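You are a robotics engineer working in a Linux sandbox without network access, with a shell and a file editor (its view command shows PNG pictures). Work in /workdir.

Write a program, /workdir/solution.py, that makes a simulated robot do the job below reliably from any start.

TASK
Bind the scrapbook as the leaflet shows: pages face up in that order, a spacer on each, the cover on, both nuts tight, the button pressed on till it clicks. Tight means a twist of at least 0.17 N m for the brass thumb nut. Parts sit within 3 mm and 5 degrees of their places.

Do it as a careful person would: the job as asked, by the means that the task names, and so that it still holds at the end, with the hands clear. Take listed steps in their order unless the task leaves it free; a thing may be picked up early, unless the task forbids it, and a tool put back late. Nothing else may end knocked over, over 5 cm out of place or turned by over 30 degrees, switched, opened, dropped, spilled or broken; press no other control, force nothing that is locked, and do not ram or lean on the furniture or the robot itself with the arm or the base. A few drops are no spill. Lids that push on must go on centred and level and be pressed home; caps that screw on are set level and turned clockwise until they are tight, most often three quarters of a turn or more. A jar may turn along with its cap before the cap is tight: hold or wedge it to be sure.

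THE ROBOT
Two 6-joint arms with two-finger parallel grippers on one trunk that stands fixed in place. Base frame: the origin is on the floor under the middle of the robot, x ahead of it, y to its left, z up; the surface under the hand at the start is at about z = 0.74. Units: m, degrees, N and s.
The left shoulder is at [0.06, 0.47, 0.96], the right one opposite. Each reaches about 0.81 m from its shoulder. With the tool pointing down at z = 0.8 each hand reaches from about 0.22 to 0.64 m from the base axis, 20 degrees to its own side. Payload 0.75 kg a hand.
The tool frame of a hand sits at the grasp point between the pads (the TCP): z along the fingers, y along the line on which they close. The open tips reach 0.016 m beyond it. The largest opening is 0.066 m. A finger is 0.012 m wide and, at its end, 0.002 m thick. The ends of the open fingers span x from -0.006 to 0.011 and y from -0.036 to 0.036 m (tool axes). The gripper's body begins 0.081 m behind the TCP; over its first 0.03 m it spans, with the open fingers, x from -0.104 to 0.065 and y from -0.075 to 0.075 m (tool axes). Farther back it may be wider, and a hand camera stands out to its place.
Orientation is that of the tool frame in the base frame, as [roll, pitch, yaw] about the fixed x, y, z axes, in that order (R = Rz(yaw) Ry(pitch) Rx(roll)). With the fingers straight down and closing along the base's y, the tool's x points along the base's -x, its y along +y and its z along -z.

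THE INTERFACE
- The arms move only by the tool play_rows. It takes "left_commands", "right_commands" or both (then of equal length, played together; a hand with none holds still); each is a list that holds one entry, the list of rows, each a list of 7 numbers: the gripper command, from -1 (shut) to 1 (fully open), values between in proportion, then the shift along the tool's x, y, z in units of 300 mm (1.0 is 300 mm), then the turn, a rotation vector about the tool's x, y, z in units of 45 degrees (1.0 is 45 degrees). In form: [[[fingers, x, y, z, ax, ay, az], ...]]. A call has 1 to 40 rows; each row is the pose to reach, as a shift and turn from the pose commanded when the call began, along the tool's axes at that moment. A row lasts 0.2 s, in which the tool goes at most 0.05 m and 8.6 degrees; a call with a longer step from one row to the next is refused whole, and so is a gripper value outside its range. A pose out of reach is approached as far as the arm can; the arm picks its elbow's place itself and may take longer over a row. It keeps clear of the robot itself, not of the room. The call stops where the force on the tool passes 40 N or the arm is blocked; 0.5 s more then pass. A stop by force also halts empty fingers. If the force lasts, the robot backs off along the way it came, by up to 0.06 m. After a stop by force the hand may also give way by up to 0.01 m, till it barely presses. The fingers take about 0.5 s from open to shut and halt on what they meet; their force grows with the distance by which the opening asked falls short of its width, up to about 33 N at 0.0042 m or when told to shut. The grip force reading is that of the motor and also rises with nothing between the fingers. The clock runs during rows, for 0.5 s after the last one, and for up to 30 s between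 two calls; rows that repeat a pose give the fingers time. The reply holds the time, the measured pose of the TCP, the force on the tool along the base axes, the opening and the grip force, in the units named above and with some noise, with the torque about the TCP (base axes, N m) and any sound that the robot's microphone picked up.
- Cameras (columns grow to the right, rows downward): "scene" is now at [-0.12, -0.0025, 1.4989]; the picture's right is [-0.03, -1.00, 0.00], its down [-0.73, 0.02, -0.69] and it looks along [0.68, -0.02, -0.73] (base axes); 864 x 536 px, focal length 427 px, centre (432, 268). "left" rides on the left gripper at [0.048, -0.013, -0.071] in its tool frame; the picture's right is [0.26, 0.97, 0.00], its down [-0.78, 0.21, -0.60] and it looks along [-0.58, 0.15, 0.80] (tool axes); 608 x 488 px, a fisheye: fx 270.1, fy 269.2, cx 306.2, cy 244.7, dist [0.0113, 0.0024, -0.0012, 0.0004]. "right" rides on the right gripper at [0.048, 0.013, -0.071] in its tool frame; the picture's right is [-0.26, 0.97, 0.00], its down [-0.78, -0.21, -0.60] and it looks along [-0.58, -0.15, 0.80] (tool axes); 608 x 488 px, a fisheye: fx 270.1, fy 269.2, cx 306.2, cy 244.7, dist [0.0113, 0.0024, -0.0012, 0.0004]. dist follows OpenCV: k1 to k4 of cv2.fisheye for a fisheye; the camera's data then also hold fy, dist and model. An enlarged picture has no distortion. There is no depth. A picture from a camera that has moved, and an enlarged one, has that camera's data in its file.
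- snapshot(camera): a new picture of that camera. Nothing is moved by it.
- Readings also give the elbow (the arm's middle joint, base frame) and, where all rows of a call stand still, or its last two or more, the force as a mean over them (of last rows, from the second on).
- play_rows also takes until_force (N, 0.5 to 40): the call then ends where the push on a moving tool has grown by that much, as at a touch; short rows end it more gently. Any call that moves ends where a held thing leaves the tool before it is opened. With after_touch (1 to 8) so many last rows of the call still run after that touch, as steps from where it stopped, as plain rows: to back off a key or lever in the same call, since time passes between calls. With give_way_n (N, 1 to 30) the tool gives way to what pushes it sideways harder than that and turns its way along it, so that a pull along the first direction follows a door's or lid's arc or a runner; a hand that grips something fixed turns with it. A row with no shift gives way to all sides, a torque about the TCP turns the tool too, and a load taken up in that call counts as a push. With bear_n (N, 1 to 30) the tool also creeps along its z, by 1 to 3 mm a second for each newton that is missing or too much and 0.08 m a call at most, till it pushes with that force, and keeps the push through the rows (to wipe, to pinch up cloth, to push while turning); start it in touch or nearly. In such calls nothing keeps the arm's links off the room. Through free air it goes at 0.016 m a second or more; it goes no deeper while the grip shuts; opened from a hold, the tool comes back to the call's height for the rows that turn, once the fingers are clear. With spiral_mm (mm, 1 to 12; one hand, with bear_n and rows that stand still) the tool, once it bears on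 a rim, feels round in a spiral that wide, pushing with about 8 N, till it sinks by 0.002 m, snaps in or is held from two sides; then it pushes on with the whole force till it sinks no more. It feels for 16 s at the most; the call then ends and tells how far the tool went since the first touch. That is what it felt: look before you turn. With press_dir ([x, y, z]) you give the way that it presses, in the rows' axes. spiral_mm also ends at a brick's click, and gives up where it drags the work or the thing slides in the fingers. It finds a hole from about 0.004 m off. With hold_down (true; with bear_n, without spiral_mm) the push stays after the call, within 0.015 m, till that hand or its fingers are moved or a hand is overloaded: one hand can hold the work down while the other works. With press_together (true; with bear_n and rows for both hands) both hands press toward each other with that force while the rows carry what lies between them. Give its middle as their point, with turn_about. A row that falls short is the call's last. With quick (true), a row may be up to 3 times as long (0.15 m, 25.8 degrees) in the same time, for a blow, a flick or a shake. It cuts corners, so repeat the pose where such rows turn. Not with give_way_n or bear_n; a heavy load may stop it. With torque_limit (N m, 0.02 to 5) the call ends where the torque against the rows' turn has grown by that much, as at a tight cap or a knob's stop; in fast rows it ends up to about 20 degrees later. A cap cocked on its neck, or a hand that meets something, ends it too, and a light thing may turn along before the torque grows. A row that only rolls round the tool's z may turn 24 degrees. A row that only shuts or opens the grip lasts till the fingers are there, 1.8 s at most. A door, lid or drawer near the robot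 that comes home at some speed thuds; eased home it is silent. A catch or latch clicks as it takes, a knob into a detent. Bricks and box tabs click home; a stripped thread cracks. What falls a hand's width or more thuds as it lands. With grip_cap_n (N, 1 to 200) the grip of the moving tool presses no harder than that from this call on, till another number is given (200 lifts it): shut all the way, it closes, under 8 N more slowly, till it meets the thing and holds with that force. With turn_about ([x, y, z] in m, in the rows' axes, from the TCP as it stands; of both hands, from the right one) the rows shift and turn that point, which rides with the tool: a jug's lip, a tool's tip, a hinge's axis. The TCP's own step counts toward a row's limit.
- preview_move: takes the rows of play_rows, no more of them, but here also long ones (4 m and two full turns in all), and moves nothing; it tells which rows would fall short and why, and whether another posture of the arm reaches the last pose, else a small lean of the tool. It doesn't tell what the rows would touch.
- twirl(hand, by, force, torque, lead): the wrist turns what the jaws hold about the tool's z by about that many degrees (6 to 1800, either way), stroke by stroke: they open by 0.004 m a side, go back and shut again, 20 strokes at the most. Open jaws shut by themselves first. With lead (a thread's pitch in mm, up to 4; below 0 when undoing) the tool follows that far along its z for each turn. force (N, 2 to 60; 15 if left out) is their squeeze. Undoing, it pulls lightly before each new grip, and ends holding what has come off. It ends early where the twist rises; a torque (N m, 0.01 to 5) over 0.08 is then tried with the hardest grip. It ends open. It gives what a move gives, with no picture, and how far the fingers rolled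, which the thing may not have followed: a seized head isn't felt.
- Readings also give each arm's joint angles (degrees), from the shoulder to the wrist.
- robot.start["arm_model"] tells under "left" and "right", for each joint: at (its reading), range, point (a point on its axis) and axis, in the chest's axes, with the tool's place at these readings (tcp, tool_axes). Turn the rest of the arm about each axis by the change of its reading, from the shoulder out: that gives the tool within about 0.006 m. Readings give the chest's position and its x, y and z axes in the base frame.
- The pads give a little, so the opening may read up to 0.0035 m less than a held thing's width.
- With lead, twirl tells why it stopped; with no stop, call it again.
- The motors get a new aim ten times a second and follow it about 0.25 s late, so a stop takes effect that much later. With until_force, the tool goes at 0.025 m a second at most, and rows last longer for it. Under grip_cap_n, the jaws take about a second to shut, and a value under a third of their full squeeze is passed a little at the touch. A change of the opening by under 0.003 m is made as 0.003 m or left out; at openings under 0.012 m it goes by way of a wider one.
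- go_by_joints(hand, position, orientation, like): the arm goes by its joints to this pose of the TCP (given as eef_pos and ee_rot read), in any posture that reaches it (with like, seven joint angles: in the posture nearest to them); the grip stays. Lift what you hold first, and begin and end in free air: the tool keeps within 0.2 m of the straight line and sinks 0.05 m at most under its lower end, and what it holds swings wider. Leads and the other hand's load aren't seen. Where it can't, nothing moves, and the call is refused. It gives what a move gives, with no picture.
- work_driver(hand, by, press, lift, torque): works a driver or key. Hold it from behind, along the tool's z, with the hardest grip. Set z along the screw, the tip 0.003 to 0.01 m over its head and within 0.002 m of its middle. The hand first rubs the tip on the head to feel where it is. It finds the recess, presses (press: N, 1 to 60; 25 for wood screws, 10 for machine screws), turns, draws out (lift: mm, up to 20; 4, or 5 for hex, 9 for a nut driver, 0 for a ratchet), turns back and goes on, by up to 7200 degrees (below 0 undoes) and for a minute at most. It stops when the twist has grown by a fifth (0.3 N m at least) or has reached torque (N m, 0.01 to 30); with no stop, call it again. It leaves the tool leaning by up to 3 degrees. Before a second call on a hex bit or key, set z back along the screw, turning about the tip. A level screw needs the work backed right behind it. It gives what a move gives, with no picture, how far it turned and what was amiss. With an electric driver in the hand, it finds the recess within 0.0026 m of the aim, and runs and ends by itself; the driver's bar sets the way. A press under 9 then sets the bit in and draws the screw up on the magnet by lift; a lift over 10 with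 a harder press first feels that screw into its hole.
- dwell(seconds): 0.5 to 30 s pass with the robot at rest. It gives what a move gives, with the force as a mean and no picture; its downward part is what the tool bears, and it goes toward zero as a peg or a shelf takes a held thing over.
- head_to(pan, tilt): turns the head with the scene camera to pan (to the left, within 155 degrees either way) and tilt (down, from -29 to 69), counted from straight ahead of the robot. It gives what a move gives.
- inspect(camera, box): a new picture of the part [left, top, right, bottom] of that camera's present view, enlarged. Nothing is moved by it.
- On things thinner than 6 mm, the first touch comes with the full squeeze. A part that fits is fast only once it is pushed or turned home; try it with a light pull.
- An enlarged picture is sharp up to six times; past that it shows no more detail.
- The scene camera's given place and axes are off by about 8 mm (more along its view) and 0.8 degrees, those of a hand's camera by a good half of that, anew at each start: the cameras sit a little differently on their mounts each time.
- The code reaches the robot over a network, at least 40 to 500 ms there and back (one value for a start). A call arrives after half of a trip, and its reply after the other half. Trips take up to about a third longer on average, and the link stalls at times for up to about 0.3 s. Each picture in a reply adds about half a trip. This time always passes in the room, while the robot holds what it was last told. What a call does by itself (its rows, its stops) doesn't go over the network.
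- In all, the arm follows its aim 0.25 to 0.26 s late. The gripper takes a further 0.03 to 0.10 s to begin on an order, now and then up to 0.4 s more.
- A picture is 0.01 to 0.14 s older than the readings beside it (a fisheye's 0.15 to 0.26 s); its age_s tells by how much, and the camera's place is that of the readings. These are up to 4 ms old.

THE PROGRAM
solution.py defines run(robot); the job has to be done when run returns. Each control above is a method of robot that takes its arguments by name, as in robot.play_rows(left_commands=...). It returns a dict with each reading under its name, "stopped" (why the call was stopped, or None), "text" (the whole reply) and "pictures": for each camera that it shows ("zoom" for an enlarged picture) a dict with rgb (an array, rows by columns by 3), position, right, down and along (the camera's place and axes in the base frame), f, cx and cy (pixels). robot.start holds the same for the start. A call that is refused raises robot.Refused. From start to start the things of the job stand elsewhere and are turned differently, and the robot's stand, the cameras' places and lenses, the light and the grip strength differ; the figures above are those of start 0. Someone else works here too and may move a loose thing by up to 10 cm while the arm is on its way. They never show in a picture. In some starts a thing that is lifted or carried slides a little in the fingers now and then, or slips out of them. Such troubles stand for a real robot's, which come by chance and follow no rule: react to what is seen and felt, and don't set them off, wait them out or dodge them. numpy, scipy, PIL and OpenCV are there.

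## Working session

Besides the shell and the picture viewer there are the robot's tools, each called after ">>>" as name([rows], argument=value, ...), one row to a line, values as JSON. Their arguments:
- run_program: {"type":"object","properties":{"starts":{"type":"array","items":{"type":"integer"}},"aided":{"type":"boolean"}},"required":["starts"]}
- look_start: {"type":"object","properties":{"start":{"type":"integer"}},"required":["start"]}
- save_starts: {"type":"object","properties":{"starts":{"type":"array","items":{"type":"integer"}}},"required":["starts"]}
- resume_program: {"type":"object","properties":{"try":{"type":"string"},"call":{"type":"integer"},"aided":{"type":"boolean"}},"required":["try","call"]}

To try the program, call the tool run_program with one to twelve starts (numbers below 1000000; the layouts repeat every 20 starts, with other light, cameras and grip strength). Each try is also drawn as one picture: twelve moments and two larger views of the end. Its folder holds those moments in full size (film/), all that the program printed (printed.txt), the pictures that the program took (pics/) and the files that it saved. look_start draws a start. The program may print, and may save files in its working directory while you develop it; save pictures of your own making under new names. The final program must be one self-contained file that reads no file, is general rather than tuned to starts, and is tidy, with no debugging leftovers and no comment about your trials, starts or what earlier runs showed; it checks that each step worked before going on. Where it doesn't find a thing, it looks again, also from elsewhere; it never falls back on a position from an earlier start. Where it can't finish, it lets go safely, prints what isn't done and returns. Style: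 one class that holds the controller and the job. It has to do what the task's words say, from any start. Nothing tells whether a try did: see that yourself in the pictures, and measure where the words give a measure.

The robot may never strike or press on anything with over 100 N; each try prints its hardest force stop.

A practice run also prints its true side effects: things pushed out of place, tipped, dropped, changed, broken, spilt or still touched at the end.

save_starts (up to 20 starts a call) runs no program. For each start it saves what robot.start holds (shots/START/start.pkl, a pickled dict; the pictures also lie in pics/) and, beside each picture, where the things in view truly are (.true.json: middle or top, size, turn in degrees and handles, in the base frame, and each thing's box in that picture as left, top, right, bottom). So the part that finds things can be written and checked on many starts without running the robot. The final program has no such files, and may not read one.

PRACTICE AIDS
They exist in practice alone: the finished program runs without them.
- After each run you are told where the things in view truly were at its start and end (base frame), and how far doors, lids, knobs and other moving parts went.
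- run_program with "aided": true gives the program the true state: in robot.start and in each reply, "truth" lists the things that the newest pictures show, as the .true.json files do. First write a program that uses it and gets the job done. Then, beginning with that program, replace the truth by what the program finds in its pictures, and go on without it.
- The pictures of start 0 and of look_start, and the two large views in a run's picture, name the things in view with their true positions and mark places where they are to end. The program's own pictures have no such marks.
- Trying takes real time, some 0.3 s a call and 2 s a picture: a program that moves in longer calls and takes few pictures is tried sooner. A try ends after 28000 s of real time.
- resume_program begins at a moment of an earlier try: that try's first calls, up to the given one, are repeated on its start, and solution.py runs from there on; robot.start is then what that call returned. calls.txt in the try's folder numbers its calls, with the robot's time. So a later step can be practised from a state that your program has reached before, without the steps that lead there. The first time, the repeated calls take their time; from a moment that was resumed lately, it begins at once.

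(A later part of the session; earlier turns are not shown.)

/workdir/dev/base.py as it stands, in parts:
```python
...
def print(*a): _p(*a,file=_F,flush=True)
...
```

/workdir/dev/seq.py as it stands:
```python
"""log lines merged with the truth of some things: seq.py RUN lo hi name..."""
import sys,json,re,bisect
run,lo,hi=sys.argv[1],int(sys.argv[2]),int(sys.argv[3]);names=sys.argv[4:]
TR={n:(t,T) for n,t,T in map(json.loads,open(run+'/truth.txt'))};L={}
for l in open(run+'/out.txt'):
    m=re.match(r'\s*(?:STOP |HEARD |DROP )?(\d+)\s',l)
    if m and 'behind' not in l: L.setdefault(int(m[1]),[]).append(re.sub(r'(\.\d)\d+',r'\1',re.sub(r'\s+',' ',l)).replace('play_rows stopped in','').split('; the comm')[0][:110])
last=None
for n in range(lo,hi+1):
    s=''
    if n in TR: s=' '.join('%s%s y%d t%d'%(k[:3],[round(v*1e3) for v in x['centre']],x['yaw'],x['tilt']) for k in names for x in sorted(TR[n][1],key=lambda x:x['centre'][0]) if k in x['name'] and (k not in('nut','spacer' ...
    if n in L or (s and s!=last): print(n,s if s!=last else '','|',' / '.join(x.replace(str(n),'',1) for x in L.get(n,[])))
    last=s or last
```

```bash
cd /workdir; for s in 100 107 112 113 119 111; do echo "== $s"; grep -E "tighten|PROBE|straddle|stroke|LOST nut|STOP" runs/038_start$s/out.txt | sed -n '/nut\|stroke\|straddle/,$p' | grep -v STOP | sed -E 's/\s+/ /g; s/([0-9])\.[0-9]{3,}/\1/g' | cut -c1-190 | head -48; done
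```

```text
== 100
743 stroke [492.7 210.1 829.2] 164 [-1. 0.8 0.8] 33.6
744 stroke [494.7 213.2 829. ] 0 [-2.4 1.1 0.2] 21.1
756 straddle l miss [-0.1 0.6 0.4] [-0. -0. 0.2] F [ 2. -2. 1.] gap 34.1 D 502
779 tighten 20 [ 0. 59.9 46.4 41. 12.7 32.7 46.3 -0.3 53.6 83.8 -19.9 50.2 -46.3 40.3 35.1 -25. 70.8 47.3 30.1 9.5] sag 0
787 straddle l miss [ 0.1 -0.3 0.8] [-0.1 0.1 0.1] F [-0. 0. 0.] gap 33.6 D 500
788 stroke [493.8 212.9 832.2] 164 [-3.3 1. 1.1] 33.8
789 stroke [494.1 213.1 831.9] 165 [-0.4 -1. 0.7] 33.8
790 stroke [493.3 214.4 831.3] 164 [-1.3 1.9 -0.9] 33.8
791 stroke [493.2 213.8 832. ] 165 [ 5.4 -2.1 0.2] 34.3
792 stroke [492.1 214.4 832.8] 165 [ 0.5 -0.1 -1.6] 34.3
793 stroke [493.7 212.7 833. ] -137 [ 2. -0.9 -0.4] 22.8
804 straddle l miss [ 1.2 -0.3 0.3] [-0. -0.1 0.5] F [-4. 1. 0.] gap 34.1 D 501
812 tighten 21 [ 0. 87.7 109.7 244. 309.8] sag 0
830 LOST nut [553.1 206.8 887.8]
863 stroke [554.9 206.3 831.3] 164 [0. 0.2 1.2] 34.3
864 stroke [553.4 207.4 830.5] 164 [ 4.1 -0.8 0.6] 34.3
865 stroke [554.1 207.3 832.1] 165 [ 5.1 -2.5 0.4] 34.3
866 stroke [553.2 208.4 831.3] 165 [ 2.6 -1.4 -1. ] 34.3
867 stroke [552.6 208.1 832.5] 164 [ 1. 0.2 -1.1] 34.3
868 stroke [553.5 208.5 833.4] 165 [ 9. -4.1 -0.2] 34.6
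869 stroke [553.2 207.8 833.6] 165 [ 1.7 -0.1 -1.3] 34.6
870 stroke [554.1 209.9 834.4] 104 [-5.6 2.8 0.2] 22.8
879 straddle l miss [0.4 0. 0.7] [0.1 0. 0.5] F [ 1. -0. 1.] gap 33.6 D 555
898 tighten 13 [ 0. 162.6 216.3 242.7 259.3 282.5 132.9 171. 255. 272.4 99.4 21.4 123.3 82.2 159. -110.4] sag -0
912 straddle l miss [ 0.5 -0.7 0.7] [-0. 0.1 0.1] F [-1. 2. 0.] gap 33.6 D 501
921 tighten 51 [ 0. 48.7 -21.4 188.7 252.3 313.8] sag 0
931 straddle l miss [-0.7 1. -5.6] [0.3 0.5 0.3] F [-1. 1. 0.] gap 34.1 D 555
938 tighten -0 [ 0. 121.6 211.8 341.4] sag -4
981 straddle l miss [ 0.3 0.1 -0.2] [ 0.2 -0. 0. ] F [-1. 1. 1.] gap 33.6 D 501
PROBE 0 111/-7 70/-7 146/-7 217/-8 273/-8 315/-9 309/-9 204/-9 134/-10 238/-10 sag 0.7
1004 straddle l miss [-0.5 0. -0.1] [ 0.2 0.1 -0. ] F [-1. 1. 2.] gap 34.1 D 555
PROBE 1 93/62 206/61 237/61 287/61 319/60 213/60 120/60 169/59 247/59 207/59 sag 1.9
== 107
592 stroke [485.5 216.9 832.7] 164 [-2. 1.3 1.4] 33.7
593 stroke [484.4 216.8 831.5] 165 [-0.5 -0.1 0. ] 33.6
594 stroke [485.9 217.3 831.8] 165 [ 4.4 -2.5 -0.3] 34.2
595 stroke [484.8 217.6 832.2] 165 [-2.1 0.3 -0.6] 34.2
596 stroke [484.7 218.1 832.3] 165 [ 0.1 0.2 -1.4] 34.3
597 stroke [484.5 217.2 833. ] 165 [ 6.3 -3.1 -0.3] 34.3
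598 stroke [483.7 217.5 833.2] 165 [ 2.5 -1.8 -2.1] 34.3
599 stroke [486.5 219.6 833.3] 113 [-0.2 1.2 0.1] 22.4
613 straddle l miss [0.4 0. 0.5] [-0.4 0. 0.1] F [ 2. -1. 1.] gap 34.0 D 500
619 tighten -0 [ 0. 271.3 346. ] sag 1
651 stroke [545.6 217.7 831.6] 164 [-5.5 2.8 1. ] 33.7
652 stroke [545.6 217.8 830.7] 165 [-0.9 1.2 0.5] 33.7
653 stroke [545.3 217.8 831.2] 165 [ 7.3 -3.5 -0.4] 33.6
654 stroke [545.8 217.6 833.2] 165 [ 1.6 -1.1 0. ] 34.4
655 stroke [546.3 217.5 834.9] 164 [ 2. -0.2 0.1] 34.2
656 stroke [546.1 217.5 834.2] 164 [-2.7 -0.5 -0.2] 34.2
657 stroke [545.7 216.5 832.9] 164 [ 6.1 -3.7 1.4] 34.3
658 stroke [546.5 217.9 832.4] 105 [-4.3 2.3 -0.2] 22.3
667 straddle l miss [1.8 0.2 2.3] [-0. -0.1 0.5] F [-1. 1. 0.] gap 34.0 D 551
687 tighten 2 [ 0. 2.1 149.2 242. 291.3 276.7 274.8 267.5 128. 165.7 239.5 205.6 -72.9 -59. 100.5 138.8 -214.6] sag 0
702 straddle l miss [ 1.8 -0.4 1. ] [-0.1 0. 0.1] F [-0. 0. 1.] gap 33.6 D 498
711 tighten 6 [ 0. 168.7 246.9 285.9 290.7 355.1] sag 0
720 straddle l miss [-0.1 0.9 1.1] [-0.3 -0.3 -0.1] F [ 1. -0. 1.] gap 34.0 D 554
731 tighten 31 [ 0. 87.1 9.8 123.8 192.3 278.4 292.8 315.6] sag 1
804 straddle l miss [-0.1 0.5 0.2] [ 0.3 0. -0.2] F [-2. 1. 0.] gap 33.7 D 500
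PROBE 0 83/-157 65/-157 86/-157 251/-157 308/-158 291/-159 288/-159 335/-160 208/-160 214/-160 sag 1.3
832 straddle l miss [ 0.3 -0.4 -0.1] [-0. -0.3 0.1] F [-5. 2. 1.] gap 34.0 D 553
PROBE 1 201/-126 121/-127 58/-127 72/-127 275/-127 340/-128 279/-130 329/-130 270/-131 120/-131 sag 1.5
== 112
611 stroke [469.5 211.2 832.7] 164 [ 0.6 -2. 1.6] 33.8
612 stroke [468.9 211. 832. ] 164 [-3.8 1.7 0.4] 33.8
613 stroke [468.1 211.3 831.3] 165 [-2.1 0.6 -0.1] 33.8
614 stroke [468. 212.1 831.3] 165 [-1.9 0.9 -1. ] 33.8
615 stroke [467.6 213.2 832.3] 165 [-1.4 0.7 -1. ] 33.4
616 stroke [467.8 212. 833.1] 165 [-1.8 1.4 -3.1] 34.4
617 stroke [467.8 213.3 833.4] 165 [ 0.1 -0.5 -1.2] 34.4
618 stroke [471.1 215.1 833.4] 113 [-3.1 2.6 -1.1] 22.4
627 straddle l miss [ 0.3 -0.2 0.3] [-0.2 -0.2 0.1] F [ 2. -1. 0.] gap 34.0 D 500
633 tighten 14 [ 0. 288.9 381.5] sag -0
660 stroke [528.7 213.5 831.2] 164 [ 0.3 -0.4 -0.7] 34.2
661 stroke [527.8 213.2 831.4] 164 [ 2.8 -2. 1. ] 34.4
662 stroke [528. 212.7 833.1] 165 [ 3.7 -2.4 0.1] 34.4
663 stroke [527.6 213.4 832.4] 165 [ 2.2 -0.6 -1.3] 34.4
664 stroke [527.9 213.3 833.5] 165 [ 1.4 -0.2 1.1] 34.4
665 stroke [528. 213.4 834. ] 165 [ 0.2 -0.2 -0.4] 34.4
666 stroke [527.7 213.5 832.6] 165 [ 1. -0.2 0.4] 34.4
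667 stroke [530.6 216.2 833.3] 117 [-6.5 3.2 -0.3] 22.4
677 straddle l miss [0.4 0.4 1.1] [-0.3 -0.2 0.3] F [ 5. -3. 0.] gap 34.0 D 551
682 tighten 29 [ 0. 343.7] sag 1
695 straddle l miss [0.4 0.9 1.4] [0.1 0.1 0.3] F [1. 0. 1.] gap 33.6 D 499
701 tighten 5 [ 0. 243.3 331.9] sag 1
710 straddle l miss [-0.2 0.4 0.4] [ 0. -0.2 0.1] F [ 3. -2. 1.] gap 34.0 D 551
715 tighten 18 [ 0. 345.8] sag 0
779 straddle l miss [0.8 0.3 1.1] [ 0.2 -0.1 -0. ] F [-0. 1. 1.] gap 33.8 D 549
PROBE 1 405/-111 443/-114 395/-116 342/-116 279/-117 244/-117 139/-117 142/-117 215/-117 369/-118 sag 3.0
803 straddle l miss [ 0.8 -0.1 0.3] [-0.3 -0.1 0.1] F [-1. 1. 1.] gap 34.0 D 499
PROBE 0 144/30 315/28 355/25 375/22 385/19 457/17 447/15 397/14 325/14 149/13 sag 1.8
== 113
723 stroke [472. 220.8 835.6] 164 [-3.5 2.4 0.4] 33.6
724 stroke [472.1 221.1 834.7] 165 [-4.9 3.3 0.1] 33.6
725 stroke [472.4 221. 833.4] 164 [-5. 3.4 0. ] 33.6
726 stroke [472.4 221.7 832.8] 165 [ 1.3 -0.6 0.1] 33.9
727 stroke [472.3 221.4 832.5] 165 [ 0. -0.3 -0.4] 33.9
728 stroke [472.2 221.4 832.6] 165 [-0.6 1. -1. ] 33.9
729 stroke [471.6 222.3 832.6] 164 [-2.2 2.3 -1.2] 33.9
730 stroke [472.4 223.4 832.8] 107 [-4. 1.5 -0.4] 22.4
740 straddle l miss [ 0.1 -0.1 0.4] [-0.1 0.1 -0.3] F [-1. 0. 1.] gap 33.9 D 491
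748 tighten 41 [ 0. 169.7 230.5 250.3 352. ] sag 0
766 LOST nut [528. 221.4 885.8]
801 stroke [531.6 220.1 833.2] 164 [-4.8 1.6 0.9] 34.2
802 stroke [531.1 220.2 831.1] 164 [-3. 1.7 0.7] 34.2
803 stroke [530. 220.6 830.1] 165 [-3.4 1.7 -0.4] 34.2
804 stroke [530.3 220.2 831.2] 165 [ 1.1 -0.3 -1.9] 34.2
805 stroke [530.5 220.3 833.1] 165 [ 4.3 -2.4 -0.8] 34.6
806 stroke [529.4 220.3 833. ] 164 [ 1. -0.6 -0.8] 34.6
807 stroke [530. 219.6 833.9] 165 [ 1.8 -0.2 -2. ] 34.6
808 stroke [531.4 222. 834. ] 113 [-6.7 3.3 -1. ] 22.4
819 straddle l miss [0.4 0.5 0.1] [ 0.1 -0. 0.1] F [-2. 1. 2.] gap 33.9 D 543
824 tighten 2 [ 0. 363.6] sag 0
837 straddle l miss [ 0.7 -0.1 0.6] [-0.1 0.1 -0. ] F [-0. -0. 0.] gap 33.9 D 490
846 tighten 11 [ 0. 158.7 101.4 129.9 283. 317.7] sag 0
855 straddle l miss [ 0.7 -0.5 1. ] [-0.3 -0.3 -0.3] F [-4. 2. 0.] gap 33.9 D 544
861 tighten 11 [ 0. 291.3 344. ] sag 1
918 straddle l miss [1. 0.2 0. ] [ 0.1 -0.1 -0.1] F [-4. 2. -0.] gap 33.9 D 543
PROBE 1 240/96 341/95 436/93 433/90 431/89 314/89 182/88 199/88 76/88 175/88 sag 0.8
940 straddle l miss [0.4 0.6 0.8] [-0.2 -0.1 -0.5] F [-1. 1. 0.] gap 33.9 D 492
PROBE 0 248/-41 151/-41 82/-42 143/-42 261/-42 280/-45 336/-47 379/-50 387/-53 423/-54 sag 3.2
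== 119
601 stroke [471.7 220.3 828.3] 164 [-4. 2.4 1. ] 34.2
602 stroke [471.9 220.8 827.6] -58 [-0.1 0.7 -0.5] 20.9
611 straddle l miss [0.4 0. 0.5] [-0.1 0. 0.2] F [-0. 1. 1.] gap 33.8 D 487
634 tighten -0 [ 0. 54.2 96. 68.5 24.2 87.5 57.2 72.2 36.8 62.1 14.8 49.1 70.5 -5.8 66.1 5.7 76.7 66.9 17.2 -5.4] sag 0
642 straddle l miss [-0.7 0.1 0.6] [ 0.1 0.2 -0.1] F [-0. 0. -0.] gap 33.8 D 485
643 stroke [471.3 221.9 832.1] 164 [ 0.1 0.4 -0.8] 33.8
644 stroke [471.3 222.2 831.9] 164 [-0.2 0.1 0.4] 33.8
645 stroke [470.6 222.3 832.8] 164 [0.5 0. 0. ] 33.8
646 stroke [470.2 221.8 832.4] 164 [-3.8 3.1 -1.9] 33.8
647 stroke [469.7 222.8 832.8] 164 [-0.1 -0.7 -0.6] 33.8
648 stroke [471.6 221.7 833.5] -45 [-1.2 0.7 0.3] 22.3
656 straddle l miss [ 0.8 -0.5 -0. ] [-0.1 -0.1 -0.7] F [-2. 2. -1.] gap 33.8 D 486
665 tighten 5 [ 0. 140.6 147.6 182.5 297.8 302.3] sag -0
687 LOST nut [533.7 218.4 853.1]
753 stroke [533.2 219.2 835.5] 164 [-0.1 -0.5 1.2] 34.2
754 stroke [531.8 219.9 833.3] 164 [-3.3 0.9 0.5] 34.2
755 stroke [532. 219.1 831.8] 164 [ 5.3 -4.1 0.8] 34.2
756 stroke [532.2 219.9 832.5] 164 [ 0.7 -0.5 -0.4] 34.2
757 stroke [531.2 220.7 832.1] 164 [-4. 1.3 0.3] 34.2
758 stroke [531.5 220.1 834.3] 165 [-1. 0.1 -0.5] 34.2
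759 stroke [530.7 220.1 832.8] 165 [-2.3 1.3 -0.5] 34.2
760 stroke [532.1 220.3 833.2] 115 [-5.1 2.3 -0.4] 22.3
771 straddle l miss [ 1. -0.5 0.2] [-0.3 -0.4 -0. ] F [-5. 3. 0.] gap 33.8 D 539
778 tighten 15 [ 0. 132.4 299.9 356.1] sag 0
791 straddle l miss [0.7 0.3 0.9] [ 0. 0.6 -0.4] F [-0. -1. 1.] gap 33.8 D 484
802 tighten 33 [ 0. 164.6 157. 118. 107.3 226.1 277.2 305.2] sag 0
811 straddle l miss [-0.1 -0.1 0.7] [-0.1 -0.4 -0.1] F [ 2. -2. 1.] gap 33.8 D 539
818 tighten 2 [ 0. 204.3 263.8 348.6] sag 1
864 straddle l miss [-0.2 0. -0.2] [ 0. -0.3 -0.1] F [1. 0. 2.] gap 33.8 D 539
PROBE 1 126/-57 326/-58 378/-58 338/-59 296/-59 256/-59 184/-59 113/-59 162/-59 264/-60 sag 1.5
889 straddle l miss [-0.2 0.2 -0.3] [0.2 0.2 0.2] F [-0. 0. 1.] gap 33.8 D 486
PROBE 0 353/-170 320/-170 266/-171 249/-171 127/-171 205/-171 309/-171 381/-173 428/-175 410/-178 sag 0.6
== 111
600 stroke [464. 218.7 833.8] 164 [-2.5 1.1 1.7] 34.1
601 stroke [463.5 219.3 832.8] 165 [-0.3 1.3 0.7] 34.1
602 stroke [463.1 219.2 832. ] 164 [ 2.1 -1.5 -0.4] 33.9
603 stroke [463.2 219.7 831.8] 165 [ 2.3 -1.4 -0.4] 33.8
604 stroke [461.5 219.2 832.3] 165 [-1.2 1.1 -0.8] 34.5
605 stroke [462.4 219.3 832.9] 165 [-0.1 0.5 -1.6] 34.5
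606 stroke [462.7 219.5 832.9] 165 [ 3. -1.9 -2.3] 34.5
607 stroke [464.6 222.3 833.4] 101 [ 0.7 0.6 -0.1] 22
620 straddle l miss [0.1 0.4 0.6] [-0.2 -0.2 -0.1] F [ 3. -1. 1.] gap 33.5 D 493
643 tighten 19 [ 0. 278.5 218.9 198.3 187.9 106.4 67.9 107.6 134.9 257.1 254.2 216.1 172.2 155.3 201.6 186.2 174.8 120.3 -46.6 34.3] sag 1
651 straddle l miss [0.5 0.7 0.8] [0.2 0.1 0.4] F [ 3. -1. 1.] gap 34.1 D 490
652 stroke [463.2 220.1 832.6] 7 [-0.8 1.9 -0.5] 22
662 straddle l miss [1.1 0.6 0.9] [ 0.2 -0. -0.4] F [ 3. -2. 1.] gap 34.1 D 491
682 tighten 46 [ 0. 85.7 189.7 213.7 206.7 185.2 65.1 143.6 191.9 200.4 81.6 55.9 66.8 91.8 141. 261.6 -70.1] sag 1
702 LOST nut [526.3 217.6 853.9]
755 LOST nut [504.9 181. 838.6]
804 LOST nut [530.9 206. 852.5]
838 stroke [525.2 218.8 836.9] -118 [-8.1 4.3 -2.5] 22.5
850 straddle l miss [0.5 0.2 1.4] [-0.3 -0.3 -0.2] F [-4. 1. 2.] gap 34.1 D 544
873 tighten 31 [ 0. 35.3 -14.2 35.7 36.5 95.9 56.6 45.5 35.3 28.3 17.9 59.7 39.7 29.8 6.4 45.9 36.5 38.3 -6.3 37.2] sag 1
887 straddle l miss [ 0.9 -0.4 0.6] [-0.2 -0.1 0.1] F [-3. 1. -0.] gap 34.1 D 541
888 stroke [524. 220.7 832.9] 17 [-5.2 3.2 -1.3] 22
897 straddle l miss [ 1.3 -0.5 0.7] [-0.3 -0.5 -0.4] F [-4. 2. 2.] gap 33.5 D 544
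920 tighten 31 [ 0. 44.1 56.9 49.3 98.6 149.4 178. 208.1 118.8 109.2 29.2 39.1 149.5 191. 160.4 141.2 109.8 1.1 8.7 30.3] sag 1
928 straddle l miss [-0.1 -0. 1. ] [-0. 0. 0.2] F [ 4. -2. 1.] gap 33.8 D 542
929 stroke [524.4 219.6 832.5] 14 [-4. 2.9 -2.2] 22
941 straddle l miss [-0.3 0.6 0.4] [0.2 0.3 0.2] F [ 1. -1. 1.] gap 33.5 D 543
964 tighten 13 [ 0. 95.8 46. 66.1 108.5 96.8 66.9 96.6 56. 125.9 47. 117.2 125.6 75.8 66.4 86.1 65.6 55.8 54.9 74. ] sag 1
972 straddle l miss [ 0.6 -0.2 1.4] [-0.1 -0.1 -0.1] F [ 1. -1. 1.] gap 33.5 D 541
973 stroke [522.7 216.2 832.3] 9 [ 7.6 -3.5 1.8] 22
983 straddle l miss [ 0.2 -0.1 0.5] [-0. 0. 0.1] F [ 3. -2. 2.] gap 33.5 D 543
1004 tighten -4 [ 0. 153.7 244.4 216.5 203.5 174.3 60.5 72.2 93.6 171.9 151.1 153. 158. 259. 165. 119.3 234.2 12.8] sag 1
1019 straddle l miss [ 0.7 -0.3 1.3] [-0.2 -0.2 -0.2] F [-1. 1. 2.] gap 34.1 D 492
1023 tighten 1 [0.] sag 1
1032 straddle l miss [0.1 0.1 0.5] [ 0.1 0.1 -0.1] F [-0. -0. 0.] gap 34.1 D 490
1033 stroke [463.3 219.7 832.6] 164 [ 3.4 -1.5 0.3] 34.1
1034 stroke [462.4 219.8 832.8] 164 [-4. 1.7 0.9] 34.1
1035 stroke [462.8 220.1 832.9] 164 [ 3.7 -3. 0.2] 34.1
1036 stroke [462.5 220. 832.9] 165 [ 0.2 -0.6 -0.7] 34.1
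1037 stroke [462.1 220.7 832.9] 165 [-2.6 1.9 -1.2] 34.1
1038 stroke [462.5 220.8 833.1] 165 [ 5.2 -2.7 0.1] 34.1
1039 stroke [462.1 221.5 833.3] 165 [-0.5 0.4 -0.8] 34.1
1040 stroke [462.1 221.2 833.9] 165 [-0.4 -1.1 -0.5] 34.1
1041 stroke [462.2 221.3 834.2] 165 [ 3.2 -1.2 0.3] 34.1
1042 stroke [462.5 221. 834.3] 165 [-2. 0.8 -0.7] 34.1
1051 straddle l miss [0.6 0.2 0.4] [-0.1 -0.1 0. ] F [ 2. -2. 0.] gap 34.1 D 492
1055 tighten 0 [0.] sag 0
1064 straddle l miss [ 0.8 -0.6 -0.1] [-0.2 -0.2 -0.1] F [-3. 2. 1.] gap 34.1 D 490
```

```bash
cd /workdir; python3 dev/seq.py runs/038_start107 664 704 nut "back cover" | cut -c1-170; python3 dev/seq.py runs/038_start111 618 684 nut "back cover" | cut -c1-170; grep -E "^(67[0-9]|68[0-8]) " runs/038_start107/calls.txt | cut -c1-200 | head -5
```

```text
664 nut[478, 222, 819] y-145 t0 nut[538, 223, 819] y-119 t0 bac[509, 163, 788] y-89 t0 | 
667  |  straddle l miss [1.8 0.2 2.3] [-0. -0.1 0.5] F [-1. 1. 0.] gap 34.0 D 551 
671 nut[478, 223, 819] y-146 t0 nut[538, 223, 819] y-119 t0 bac[509, 163, 788] y-89 t0 | 
672 nut[479, 223, 819] y-146 t0 nut[539, 223, 819] y-119 t0 bac[509, 163, 788] y-90 t0 | 
673 nut[479, 223, 819] y-146 t0 nut[539, 223, 819] y-120 t0 bac[509, 163, 788] y-90 t0 | 
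674 nut[480, 223, 819] y-147 t0 nut[540, 223, 819] y-120 t0 bac[509, 163, 788] y-90 t0 | 
675 nut[480, 223, 819] y-147 t0 nut[540, 222, 819] y-121 t0 bac[509, 163, 788] y-91 t0 | 
676 nut[480, 223, 819] y-147 t0 nut[540, 222, 819] y-123 t0 bac[509, 163, 788] y-91 t0 | 
677 nut[480, 223, 819] y-147 t0 nut[540, 222, 819] y-124 t0 bac[509, 163, 788] y-91 t0 | 
678 nut[480, 223, 820] y-147 t0 nut[540, 222, 819] y-124 t0 bac[509, 163, 788] y-91 t0 | 
679 nut[481, 223, 820] y-147 t1 nut[541, 222, 819] y-124 t1 bac[510, 163, 789] y-91 t1 | 
680 nut[481, 223, 821] y-147 t1 nut[541, 222, 819] y-124 t1 bac[510, 162, 789] y-91 t1 | 
681 nut[481, 223, 821] y-147 t1 nut[541, 222, 819] y-125 t1 bac[510, 162, 789] y-91 t1 | 
682 nut[482, 223, 821] y-147 t2 nut[542, 222, 820] y-125 t2 bac[510, 162, 789] y-91 t2 | 
683 nut[482, 223, 822] y-147 t2 nut[542, 222, 820] y-125 t2 bac[511, 162, 790] y-91 t2 | 
684 nut[482, 223, 822] y-147 t2 nut[542, 222, 820] y-125 t2 bac[511, 162, 790] y-90 t2 | 
685 nut[483, 223, 822] y-147 t3 nut[543, 222, 820] y-125 t3 bac[511, 162, 790] y-91 t3 | 
686 nut[483, 223, 823] y-147 t3 nut[543, 222, 820] y-125 t3 bac[511, 162, 790] y-90 t3 | 
687 nut[483, 222, 823] y-147 t3 nut[543, 222, 820] y-124 t3 bac[511, 162, 790] y-90 t3 |  tighten 2.7 [ 0. 2.1 149.2 242. 291.3 276.7 274.8 267.5 128. 165.7 239.5 205.6 -
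688 nut[480, 222, 819] y-146 t0 nut[540, 222, 819] y-124 t0 bac[509, 162, 788] y-90 t0 | 
691  |  sight nut sh 0.8 n 54 at [544.9 216.8 831.6] d [-1.8 -0.6 5.7] [-2.4 -3.6 0. ] 
693  |  sight nut sh 0.8 n 57 at [546.9 217.5 826.2] d [0.2 0.1 0.3] [ 0.4 -0.5 -0. ] 
702  |  straddle l miss [ 1.8 -0.4 1. ] [-0.1 0. 0.1] F [-0. 0. 1.] gap 33.6 D 498 
618 nut[465, 214, 819] y-173 t0 bac[495, 154, 788] y-89 t0 | 
620  |  straddle l miss [0.1 0.4 0.6] [-0.2 -0.2 -0.1] F [ 3. -1. 1.] gap 33.5 D 493 
624 nut[465, 214, 819] y-173 t0 bac[495, 154, 788] y-90 t0 | 
626 nut[465, 214, 819] y-174 t0 bac[495, 154, 788] y-90 t0 | 
628 nut[465, 214, 819] y-175 t0 bac[495, 154, 788] y-90 t0 | 
632 nut[466, 214, 819] y-175 t0 bac[495, 154, 788] y-91 t0 | 
634 nut[466, 214, 819] y-176 t0 bac[495, 154, 788] y-91 t0 | 
635 nut[466, 214, 819] y-176 t0 bac[495, 153, 788] y-91 t0 | 
637 nut[466, 214, 819] y-177 t0 bac[495, 153, 788] y-91 t0 | 
642 nut[466, 213, 819] y-177 t0 bac[495, 153, 788] y-90 t0 | 
643  |  tighten 19.3 [ 0. 278.5 218.9 198.3 187.9 106.4 67.9 107.6 134.9 257.1 254.2 216.1 172.2 155.3 201.6 186.2
645 nut[465, 213, 819] y-177 t0 bac[495, 153, 788] y-90 t0 | 
651  |  straddle l miss [0.5 0.7 0.8] [0.2 0.1 0.4] F [ 3. -1. 1.] gap 34.1 D 490 
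652 nut[466, 213, 819] y-178 t0 bac[495, 153, 788] y-90 t0 |  STOP   row 5 (left hand): the torque grew by the amount asked /  stroke [463.2 220.1 832.6] 7.1 [-0.8 1.9 -0
662  |  straddle l miss [1.1 0.6 0.9] [ 0.2 -0. -0.4] F [ 3. -2. 1.] gap 34.1 D 491 
666 nut[465, 214, 819] y-177 t0 bac[495, 153, 788] y-90 t0 | 
667 nut[465, 214, 819] y-178 t0 bac[495, 154, 788] y-90 t0 | 
669 nut[466, 214, 819] y-178 t0 bac[495, 154, 788] y-91 t0 | 
670 nut[466, 214, 819] y-179 t0 bac[495, 154, 788] y-91 t0 | 
672 nut[466, 213, 819] y-179 t0 bac[495, 153, 788] y-90 t0 | 
676 nut[466, 213, 819] y-180 t0 bac[496, 153, 788] y-90 t0 | 
680 nut[466, 213, 820] y-180 t0 bac[496, 153, 788] y-90 t0 | 
682 nut[467, 213, 820] y180 t1 bac[496, 153, 788] y-90 t1 |  tighten 46.3 [ 0. 85.7 189.7 213.7 206.7 185.2 65.1 143.6 191.9 200.4 81.6 55.9 66.8 91.8 141. 261.6 -70.1
683 nut[466, 213, 819] y180 t0 bac[496, 153, 788] y-90 t0 | 
670 1267.3 s play_rows
671 1268.9 s play_rows
672 1269.9 s play_rows
673 1271.0 s play_rows
674 1272.0 s play_rows
```

```bash
cd /workdir; cat > dev/lost.py <<'E'
"""where lost things ended, relative to the back cover"""
import sys,json,re,glob,numpy as np
for run in sorted(sum([glob.glob(f'runs/{a}_*') for a in sys.argv[1:]],[])):
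    TR={n:T for n,t,T in map(json.loads,open(run+'/truth.txt'))}
    if not TR: continue
    L=open(run+'/out.txt').read().split('\n');drops=[int(l.split()[1]) for l in L if l.startswith('DROP')]
    for i,l in enumerate(L):
        m=re.match(r'(\d+)\s+LOST (\w+) \[(.*)\]',l)
        if not m: continue
        n,k=int(m[1]),m[2];p=np.array(m[3].split(),float)
        B=[x for q in sorted(TR) if q<=n+5 for x in TR[q] if 'back cover' in x['name']][-1]
        ns=[q for q in sorted(TR) if n<=q<=n+6];name={'cover':'front cover'}.get(k,k)
        C=[x for x in TR[ns[-1]] if name in x['name']] if ns else []
        if not C: C=[x for q in ns for x in TR[q] if name in x['name']]
        if not C: print(run[5:],n,k,'?');continue
        x=min(C,key=lambda x:np.linalg.norm(np.array(x['centre'])*1e3-p))
        after=[re.sub(r'\s+',' ',a)[:14] for a in L[i+1:] if re.search('survey|checkpoint|EXC|hop|missed|LOST',a)][:4]
        print(run[5:],n,'%-6s'%k,'inj' if any(0<=n-d<=6 for d in drops) else 'NAT',np.round((np.array(x['centre'])-B['centre'])*1e3+(0,0,37)).astype(int),'yaw %d tilt %d'%(x['yaw']-B['yaw'],x['tilt']),'|',after)
E
python3 dev/lost.py 035 036 037 038 | cut -c1-170
```

```text
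035_start66 512 cover  NAT [   7 -356   12] yaw -1 tilt 0 | ['515 survey t 8', '515 hop cover ', 'checkpoint s59', 'checkpoint nut']
035_start67 325 blue   NAT [-141  360   12] yaw 0 tilt 0 | ['328 survey t 5', '328 hop blue l', '347 hop blue l', '365 hop blue l']
035_start68 506 cover  NAT [  16 -358   12] yaw 6 tilt 0 | ['509 survey t 8', '509 hop cover ', 'checkpoint s59', 'checkpoint nut']
035_start73 614 cover  NAT [ -75 -128   34] yaw -14 tilt 19 | ['618 survey t 1', '618 hop nut le', '631 LOST nut [', '635 survey t 1']
035_start73 631 nut    NAT [-116   55    6] yaw 86 tilt 0 | ['635 survey t 1', '638 survey t 1', '641 survey t 1', '644 survey t 1']
035_start78 175 red    NAT [ 12 178  12] yaw 3 tilt 0 | ['178 survey t 2', 'checkpoint s15', 'checkpoint s23', 'checkpoint s26']
035_start80 427 yellow NAT [-168 -103    5] yaw 0 tilt 0 | ['430 survey t 7', 'checkpoint s37', 'checkpoint s45', 'checkpoint s48']Traceback (most recent call last):
  File "/workdir/dev/lost.py", line 6, in <module>
    L=open(run+'/out.txt').read().split('\n');drops=[int(l.split()[1]) for l in L if l.startswith('DROP')]
                                                     ~~~^^^^^^^^^^^^^^
ValueError: invalid literal for int() with base 10: 'row'
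```

```bash
cd /workdir; sed -i "s/drops=\[int(l.split()\[1\]) for l in L if l.startswith('DROP')\]/drops=[int(l.split()[1]) for l in L if re.match(r'DROP \\\\d',l)]/" dev/lost.py; python3 dev/lost.py 036 038 | cut -c1-160
```

```text
036_start96 272 blue   NAT [-137  343   12] yaw 0 tilt 0 | ['276 survey t 4', 'checkpoint s26', '314 hop spacer', 'checkpoint s34']
036_start96 517 pink   NAT [ 8 10 65] yaw 0 tilt 17 | ['521 survey t 9', '524 survey t 9', '527 survey t 9', '530 survey t 9']
036_start97 459 pink   NAT [-2 -3 62] yaw -2 tilt 15 | ['463 survey t 7', '466 survey t 7', '469 survey t 7', '472 survey t 7']
038_start100 531 spacer inj [ 3 60 33] yaw -1 tilt 0 | ['535 survey t 9', 'checkpoint s45', '577 LOST pink ', '581 survey t 1']
038_start100 577 pink   NAT [-122  178   12] yaw -1 tilt 0 | ['581 survey t 1', 'checkpoint s48', '609 hop spacer', 'checkpoint s56']
038_start100 830 nut    inj [-25  62  68] yaw 90 tilt 0 | ['834 survey t 1', 'checkpoint nut', 'checkpoint but', 'checkpoint end']
038_start101 150 green  inj [-1  0  9] yaw -1 tilt 0 | ['153 survey t 2', 'checkpoint s04', '171 LOST space', '174 survey t 3']
038_start101 171 spacer inj [-2 61 78] yaw 179 tilt 0 | ['174 survey t 3', '210 survey t 4', 'checkpoint s12', '250 survey t 4']
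038_start101 282 red    NAT [ 10 -13  22] yaw 0 tilt 7 | ['285 survey t 5', '324 survey t 6', '368 survey t 7', 'checkpoint s15']
038_start101 614 yellow inj [-163 -145    1] yaw -7 tilt 0 | ['617 survey t 1', '652 survey t 1', '685 survey t 1', '729 survey t 1']
038_start102 110 green  inj [ 3  1 45] yaw 1 tilt 32 | ['114 survey t 2', 'checkpoint s04', 'checkpoint s12', 'checkpoint s15']
038_start102 466 pink   inj [ 0  0 52] yaw 0 tilt 0 | ['470 survey t 8', 'checkpoint s48', '474 hop spacer', 'checkpoint s56']
038_start102 572 cover  inj [ 1  4 70] yaw -1 tilt 10 | ['576 survey t 1', 'checkpoint s59', '623 LOST nut [', '627 survey t 1']
038_start102 623 nut    inj [-78  99   6] yaw 214 tilt 0 | ['627 survey t 1', '702 LOST nut [', '706 survey t 1', 'EXC 978 a nut ']
038_start102 702 nut    inj [29 60 74] yaw 250 tilt 0 | ['706 survey t 1', 'EXC 978 a nut ', 'checkpoint end']
038_start103 297 blue   inj [-3 10 55] yaw 1 tilt 28 | ['301 survey t 5', 'checkpoint s26', '354 LOST space', '358 survey t 6']
038_start103 354 spacer inj [-1 60 33] yaw 0 tilt 0 | ['358 survey t 6', '358 hop spacer', '422 survey t 7', 'checkpoint s34']
038_start104 129 green  inj [ 6  4 46] yaw 0 tilt 32 | ['132 survey t 2', 'checkpoint s04', 'checkpoint s12', 'checkpoint s15']
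038_start104 251 spacer inj [ 0 60 11] yaw 0 tilt 0 | ['254 survey t 4', 'checkpoint s23', 'checkpoint s26', 'checkpoint s34']
038_start104 386 yellow inj [ 0  1 42] yaw 0 tilt 0 | ['389 survey t 7', 'checkpoint s37', '393 hop spacer', 'checkpoint s45']
038_start106 188 red    inj [ 5  1 47] yaw -2 tilt 31 | ['192 survey t 3', 'checkpoint s15', 'checkpoint s23', '273 LOST blue ']
038_start106 273 blue   inj [-1  0 31] yaw 0 tilt 0 | ['277 survey t 4', 'checkpoint s26', '281 hop spacer', 'checkpoint s34']
038_start106 379 yellow inj [ 0  1 42] yaw 0 tilt 0 | ['383 survey t 6', 'checkpoint s37', '387 hop spacer', 'checkpoint s45']
038_start106 456 pink   inj [ 0  1 52] yaw 0 tilt 0 | ['460 survey t 8', 'checkpoint s48', '464 hop spacer', 'checkpoint s56']
038_start107 137 green  inj [-1  0  9] yaw 0 tilt 0 | ['140 survey t 2', 'checkpoint s04', 'checkpoint s12', 'checkpoint s15']
038_start107 447 pink   inj [-1  1 52] yaw 0 tilt 0 | ['450 survey t 8', 'checkpoint s48', '454 hop spacer', 'checkpoint s56']
038_start107 755 button inj [-24   7  67] yaw 220 tilt 0 | ['758 survey t 1', 'checkpoint but', 'checkpoint end']
038_start108 110 green  inj [ 0  5 44] yaw 0 tilt 30 | ['114 survey t 2', 'checkpoint s04', 'checkpoint s12', '193 LOST red [']
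038_start108 193 red    NAT [11 95 53] yaw -10 tilt 49 | ['197 survey t 3', '200 survey t 3', '203 survey t 3', '206 survey t 3']
038_start111 111 green  inj [-1  0  9] yaw 0 tilt 0 | ['115 survey t 2', 'checkpoint s04', 'checkpoint s12', 'checkpoint s15']
038_start111 328 yellow NAT [-180 -139    5] yaw 3 tilt 0 | ['332 survey t 5', 'checkpoint s37', '361 hop spacer', 'checkpoint s45']
038_start111 426 pink   inj [-142  174   12] yaw 0 tilt 0 | ['430 survey t 7', 'checkpoint s48', '467 hop spacer', 'checkpoint s56']
038_start111 702 nut    inj [12 65 74] yaw -4 tilt 90 | ['706 survey t 1', '706 hop nut le', '729 survey t 1', '755 LOST nut [']
038_start111 755 nut    NAT [-14  66  68] yaw -68 tilt 0 | ['759 survey t 1', '768 survey t 1', '804 LOST nut [', '808 survey t 1']
038_start111 804 nut    NAT [13 66 68] yaw 304 tilt 0 | ['808 survey t 1', 'EXC 1233 a nut', 'checkpoint end']
038_start112 156 red    inj [ 1  4 47] yaw -1 tilt 30 | ['160 survey t 2', 'checkpoint s15', 'checkpoint s23', '240 LOST blue ']
038_start112 240 blue   inj [-2  0 52] yaw -1 tilt 25 | ['244 survey t 4', 'checkpoint s26', 'checkpoint s34', '307 hop yellow']
038_start112 436 pink   inj [ 0  1 52] yaw 0 tilt 0 | ['440 survey t 7', 'checkpoint s48', '444 hop spacer', 'checkpoint s56']
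038_start112 547 cover  inj [ 0  0 63] yaw 1 tilt 1 | ['551 survey t 9', 'checkpoint s59', 'checkpoint nut', '736 LOST butto']
038_start112 736 button inj [-33   0  70] yaw 251 tilt 18 | ['740 survey t 1', 'checkpoint but', 'checkpoint end']
038_start113 152 green  inj [ 0  3 45] yaw 0 tilt 32 | ['156 survey t 2', 'checkpoint s04', 'checkpoint s12', '234 LOST red [']
038_start113 234 red    inj [ 1  5 45] yaw 0 tilt 28 | ['238 survey t 4', 'checkpoint s15', 'checkpoint s23', 'checkpoint s26']
038_start113 458 yellow inj [ 0  0 42] yaw 0 tilt 0 | ['462 survey t 7', 'checkpoint s37', '466 hop spacer', 'checkpoint s45']
038_start113 537 pink   inj [-4  1 63] yaw 1 tilt 16 | ['541 survey t 9', 'checkpoint s48', '571 hop spacer', '609 LOST space']
038_start113 609 spacer inj [ 1 59 54] yaw 180 tilt 0 | ['613 survey t 1', 'checkpoint s56', '646 hop cover ', 'checkpoint s59']
038_start113 766 nut    inj [-29  61  68] yaw 55 tilt 0 | ['770 survey t 1', 'checkpoint nut', 'checkpoint but', 'checkpoint end']
038_start119 340 yellow inj [-1  0 42] yaw -1 tilt 0 | ['344 survey t 5', 'checkpoint s37', '348 hop spacer', 'checkpoint s45']
038_start119 532 cover  inj [ 1  0 63] yaw 1 tilt 1 | ['536 survey t 8', 'checkpoint s59', '687 LOST nut [', '691 survey t 1']
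038_start119 687 nut    inj [31 59 74] yaw 75 tilt 0 | ['691 survey t 1', '707 survey t 1', 'checkpoint nut', 'checkpoint but']
```

```bash
cd /workdir; python3 dev/seq.py runs/038_start111 695 840 nut "back cover" | cut -c1-250
```

```text
695 nut[466, 213, 819] y180 t0 bac[496, 153, 788] y-90 t0 | 
696  |  lowered l miss [-1.2 0.5 -0. ] [-0.1 0.4 -0.1] F [ 1. -2. 3.] gap 38.0 D 459 
699 nut[466, 213, 819] y180 t0 nut[521, 214, 874] y162 t1 bac[496, 153, 788] y-90 t0 | 
700  |  held nut sh 0.9 n 37 at [520.3 220.9 880.6] d [0.1 0.2 0.4] [-0.1 -0.1 0. ] 
701 nut[466, 213, 819] y180 t0 nut[508, 218, 825] y-94 t90 bac[496, 153, 788] y-90 t0 | DROP  row 0 of 8  /  settled l miss [-0.2 1. -0.6] [0.6 0.1 0.2] F [ 2. -1. 3.] gap 0.0 D 545 
702  |  LOST nut [526.3 217.6 853.9] 
703 nut[466, 213, 819] y180 t0 nut[508, 218, 825] y-94 t90 | 
706  |  survey t 1196 [434.9 159.3] 0.2 gr0 re0 bl0 ye0 pi0 co0 sp0 nu1 bu1  /  choose nut [inf 4.5 inf]  /  choose nut [4.5 inf]  /  choose nut [4.5 inf]  /  hop nut left [501.8 226.1 825.4] [313.8 428.8 763. ] 
707 nut[466, 213, 819] y180 t0 nut[508, 218, 825] y-94 t90 bac[496, 153, 788] y-90 t0 | 
710  |  sight nut sh 0.8 n 52 at [501.5 226. 825.4] d [-0.4 -0.1 0. ] [-0.1 -0.4 0.1] 
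714  |  lowered l miss [0.2 0.4 0.1] [-0. -0.4 -0. ] F [ 1. -1. 2.] gap 38.0 D 528 
715 nut[466, 213, 819] y180 t0 nut[508, 217, 825] y-78 t90 bac[496, 153, 788] y-90 t0 | 
716 nut[466, 213, 819] y180 t0 nut[502, 221, 833] y155 t88 bac[496, 153, 788] y-90 t0 | 
717 nut[316, 417, 824] y-117 t91 nut[466, 213, 819] y180 t0 bac[496, 153, 788] y-90 t0 | 
718  |  held nut sh 0.8 n 35 at [309.3 425.5 824.4] d [ 0.4 0. -1.2] [-0. -0. 0.] 
719 nut[317, 416, 789] y-116 t91 nut[466, 213, 819] y180 t0 bac[496, 153, 788] y-90 t0 | 
720 nut[320, 419, 791] y-117 t90 nut[466, 213, 819] y180 t0 bac[496, 153, 788] y-90 t0 | 
721 nut[466, 213, 819] y180 t0 bac[496, 153, 788] y-90 t0 | 
723  |  laid l miss [ 0.3 -0.1 0.5] [ 0.3 -0.2 -0.3] F [-1. 0. 2.] gap 22.7 D 274 
726 nut[466, 213, 819] y180 t0 | 
729  |  survey t 1234 [434.9 159.3] 0.2 gr0 re0 bl0 ye0 pi0 co0 sp0 nu1 bu1  /  choose nut [ 0. 0. inf] 
730 nut[466, 213, 819] y180 t0 bac[496, 153, 788] y-90 t0 | 
734  |  sight nut sh 0.8 n 57 at [463.6 219.4 829. ] d [ 1.9 2. -1.5] [0.3 0.1 0. ] 
737  |  sight nut sh 0.9 n 57 at [464.3 219.3 828.2] d [ 0.7 -0.1 -0.8] [-0. 0. -0.] 
741  |  lowered l miss [-0.9 0.6 -0.5] [ 0. -0.1 -0.2] F [ 1. -0. 3.] gap 37.7 D 481 
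743 nut[458, 217, 827] y-178 t3 bac[488, 159, 793] y-88 t3 | 
744 nut[521, 221, 868] y-162 t30 bac[521, 167, 817] y-102 t30 | 
745  |  held nut sh 0.3 n 13 at [522.2 226. 877.6] d [ 1.4 -1.2 0.2] [ 0. 0. -0.] 
746 nut[531, 227, 839] y-165 t14 bac[524, 163, 802] y-117 t13 | 
747 nut[533, 226, 840] y-164 t14 bac[523, 163, 802] y-119 t14 | 
748 nut[530, 224, 843] y-166 t14 bac[520, 162, 803] y-119 t14 | 
749 nut[523, 219, 849] y-164 t19 bac[516, 159, 806] y-114 t19 | 
750 nut[520, 221, 845] y-166 t16 bac[514, 160, 804] y-115 t16 | 
751 nut[521, 221, 845] y-167 t16 bac[514, 160, 804] y-115 t16 | 
752 nut[521, 220, 847] y-167 t17 bac[515, 160, 805] y-115 t17 |  settled l miss [-3.4 -3. -0.9] [ 0.1 -0. -0. ] F [ 2. 13. 13.] gap 22.4 D 548 
753 nut[521, 221, 846] y-168 t17 bac[514, 160, 805] y-115 t17 | 
754 nut[521, 221, 846] y-168 t17 bac[514, 160, 804] y-115 t17 |  SLID nut sh 0.5 n 24 at [527.9 225. 842.8] d [ 0.1 2. -5.6] [ 1.1 3.7 -0. ] 
755 nut[474, 226, 826] y-173 t2 bac[487, 162, 792] y-105 t2 |  STOP   row 3 (left hand): the held thing left the tool /  at tips l miss [21.5 37.9 -0.2] [ 1. -0.9 2.8] F [-0. 1. 3.] gap 0.0 D 546  /  threaded l miss [21.5 37.9 -0.2] [ 1. -0.9 2.8] F 
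756 nut[472, 229, 823] y-173 t0 bac[486, 163, 792] y-105 t0 | 
759  |  survey t 1284 [434.8 159.1] 0.2 gr0 re0 bl0 ye0 pi0 co0 sp0 nu1 bu1  /  choose nut [ 0. 0. inf] 
764  |  sight nut sh 0.2 n 16 at [455.2 224.4 845.5] d [-3.5 -5.1 0.3] [-0.1 -0.2 -0. ] 
765 nut[472, 229, 823] y-173 t0 | 
768  |  survey t 1299 [434.8 159. ] 0.2 gr0 re0 bl0 ye0 pi0 co0 sp0 nu1 bu1  /  choose nut [ 0. 0. inf] 
769 nut[472, 229, 823] y-173 t0 bac[486, 163, 792] y-105 t0 | 
772  |  sight nut sh 0.8 n 53 at [470. 235.6 833.6] d [ 2.5 2.7 -1.4] [-0.1 -0.1 -0. ] 
776  |  sight nut sh 0.8 n 53 at [470.5 235.5 832.8] d [ 0.5 -0.2 -0.8] [-0.3 -0.4 0. ] 
780  |  lowered l miss [ 0.2 1.2 -0.4] [ 0. -0. 0.4] F [ 1. -1. 3.] gap 37.7 D 489 
781 nut[472, 228, 823] y-173 t0 bac[486, 162, 792] y-104 t0 | 
782 nut[464, 233, 831] y-174 t5 bac[475, 169, 795] y-106 t5 | 
783 nut[525, 216, 868] y-157 t41 bac[505, 164, 819] y-114 t41 | 
784  |  held nut sh 0.4 n 15 at [522.5 221.8 879. ] d [-1.5 -0.2 0. ] [-0. -0. -0.] 
785 nut[533, 216, 858] y-157 t39 bac[509, 162, 813] y-117 t39 | 
786 nut[529, 218, 857] y-159 t36 bac[507, 163, 812] y-118 t36 | 
787 nut[518, 232, 824] y-166 t1 bac[502, 168, 792] y-131 t1 | 
788 nut[520, 230, 826] y-167 t2 bac[501, 166, 793] y-132 t2 | 
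789 nut[519, 225, 834] y-167 t8 bac[500, 164, 797] y-131 t8 | 
790 nut[517, 219, 844] y-166 t17 bac[498, 160, 804] y-126 t17 | 
791 nut[518, 215, 849] y-166 t23 bac[498, 158, 807] y-124 t23 |  settled l miss [-0.2 2.2 -2.8] [ 0.2 -0.1 -0.1] F [ 7. 5. 11.] gap 22.4 D 547 
793  |  SLID nut sh 0.5 n 19 at [522. 220.4 847.6] d [-2.6 2.9 -3. ] [ 1.2 -0.1 -0. ] 
794 nut[517, 216, 847] y-167 t21 bac[498, 158, 806] y-125 t21 | 
795 nut[520, 222, 836] y-167 t10 bac[499, 162, 798] y-132 t10 |  at tips l miss [-3.3 -4.5 -6.5] [ 0.3 0.5 -0.5] F [4. 8. 8.] gap 22.5 D 543 
796 nut[522, 226, 830] y-168 t4 bac[500, 164, 794] y-135 t4 |  threaded l miss [-4.7 -7.9 -0.1] [ 0.2 0.4 -0.6] F [ 3. 11. 8.] gap 22.5 D 542 
797  |  SLID nut sh 0.9 n 32 at [521.3 232.2 836.5] d [-7.7 4.6 4.4] [3.2 0.2 0. ] 
798 nut[511, 226, 834] y-167 t7 bac[494, 164, 796] y-130 t7 | 
799 nut[507, 186, 871] y-171 t26 bac[492, 132, 823] y-119 t26 | 
800  |  held nut sh 0.4 n 19 at [505.7 193.1 877.1] d [-1.8 0.8 0.5] [-0.1 -0.1 0. ] 
801 nut[508, 188, 838] y-174 t12 bac[496, 125, 802] y-122 t12 | 
802 nut[522, 223, 837] y174 t10 bac[502, 163, 798] y-131 t10 | 
803 nut[499, 219, 823] y176 t0 bac[486, 153, 792] y-128 t0 |  STOP   row 8 (left hand): the held thing left the tool /  settled l miss [ 2.6 8.3 -2.3] [ 0.3 -0.1 0.6] F [-7. 4. -1.] gap 0.0 D 550 
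804  |  LOST nut [530.9 206. 852.5] 
805 nut[499, 219, 823] y176 t0 | 
808  |  survey t 1363 [434.9 158.9] 0.2 gr0 re0 bl0 ye0 pi0 co0 sp0 nu1 bu1  /  choose nut [ 0. 0. inf] 
809 nut[499, 219, 823] y176 t0 bac[486, 153, 792] y-128 t0 | 
814  |  sight nut sh 0.7 n 50 at [498.3 225.3 830.9] d [-1.1 0.1 1.4] [-0.2 -0.9 -0. ] 
818  |  lowered l miss [-0.8 -0. 0.1] [0.2 0.2 0.3] F [ 1. -1. 2.] gap 38.0 D 517 
820 nut[491, 223, 827] y178 t2 bac[480, 158, 794] y-126 t2 | 
821 nut[522, 212, 870] y164 t2 bac[496, 151, 837] y-140 t2 | 
822  |  SLID nut sh 0.9 n 33 at [521.1 218.8 876.6] d [ 1. -0.4 -1.6] [-0.6 -3.2 -0. ] 
823 nut[523, 214, 837] y164 t2 bac[497, 154, 804] y-140 t2 | 
824 nut[524, 214, 840] y164 t2 bac[497, 154, 808] y-140 t2 | 
825 nut[526, 212, 843] y164 t2 bac[499, 151, 810] y-140 t2 | 
826 nut[524, 213, 838] y164 t3 bac[497, 153, 805] y-140 t3 | 
827 nut[524, 214, 840] y164 t3 bac[497, 153, 807] y-140 t3 | 
828 nut[526, 213, 843] y164 t2 bac[499, 152, 810] y-140 t2 | 
829 nut[524, 212, 840] y164 t3 bac[497, 152, 807] y-140 t3 |  settled l miss [0.6 0.8 1. ] [-0.4 -0.6 -0.2] F [ 4. -2. -2.] gap 22.5 D 557 
831  |  held nut sh 0.9 n 34 at [523.8 218.8 846.7] d [ 0. -0. -0.1] [ 0. -0. -0.] 
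832 nut[525, 212, 837] y164 t2 bac[498, 152, 804] y-140 t2 | 
833 nut[524, 212, 833] y164 t2 bac[497, 152, 800] y-140 t2 |  at tips l miss [ 0.7 0.9 -8. ] [-0.3 -0.3 -0.2] F [ 1. 1. -1.] gap 22.5 D 555 
834 nut[524, 213, 829] y164 t3 bac[497, 152, 796] y-140 t3 | 
835 nut[524, 213, 826] y164 t2 bac[497, 152, 794] y-140 t2 | 
836  |  threaded l miss [ 0.8 0.2 -0.4] [-0.3 -0.4 -0.1] F [-5. 4. 1.] gap 22.5 D 554 
837  |  held nut sh 1.0 n 33 at [523.7 219.5 832.3] d [-0. 0. -0.1] [-0. -0. 0.] 
838 nut[525, 212, 823] y59 t1 bac[460, 232, 792] y136 t1 |  STOP   row 13 (left hand): the torque grew by the amount asked /  stroke [525.2 218.8 836.9] -118.2 [-8.1 4.3 -2.5] 22.5 
839 nut[524, 213, 823] y59 t0 bac[460, 233, 792] y136 t0 | 
```

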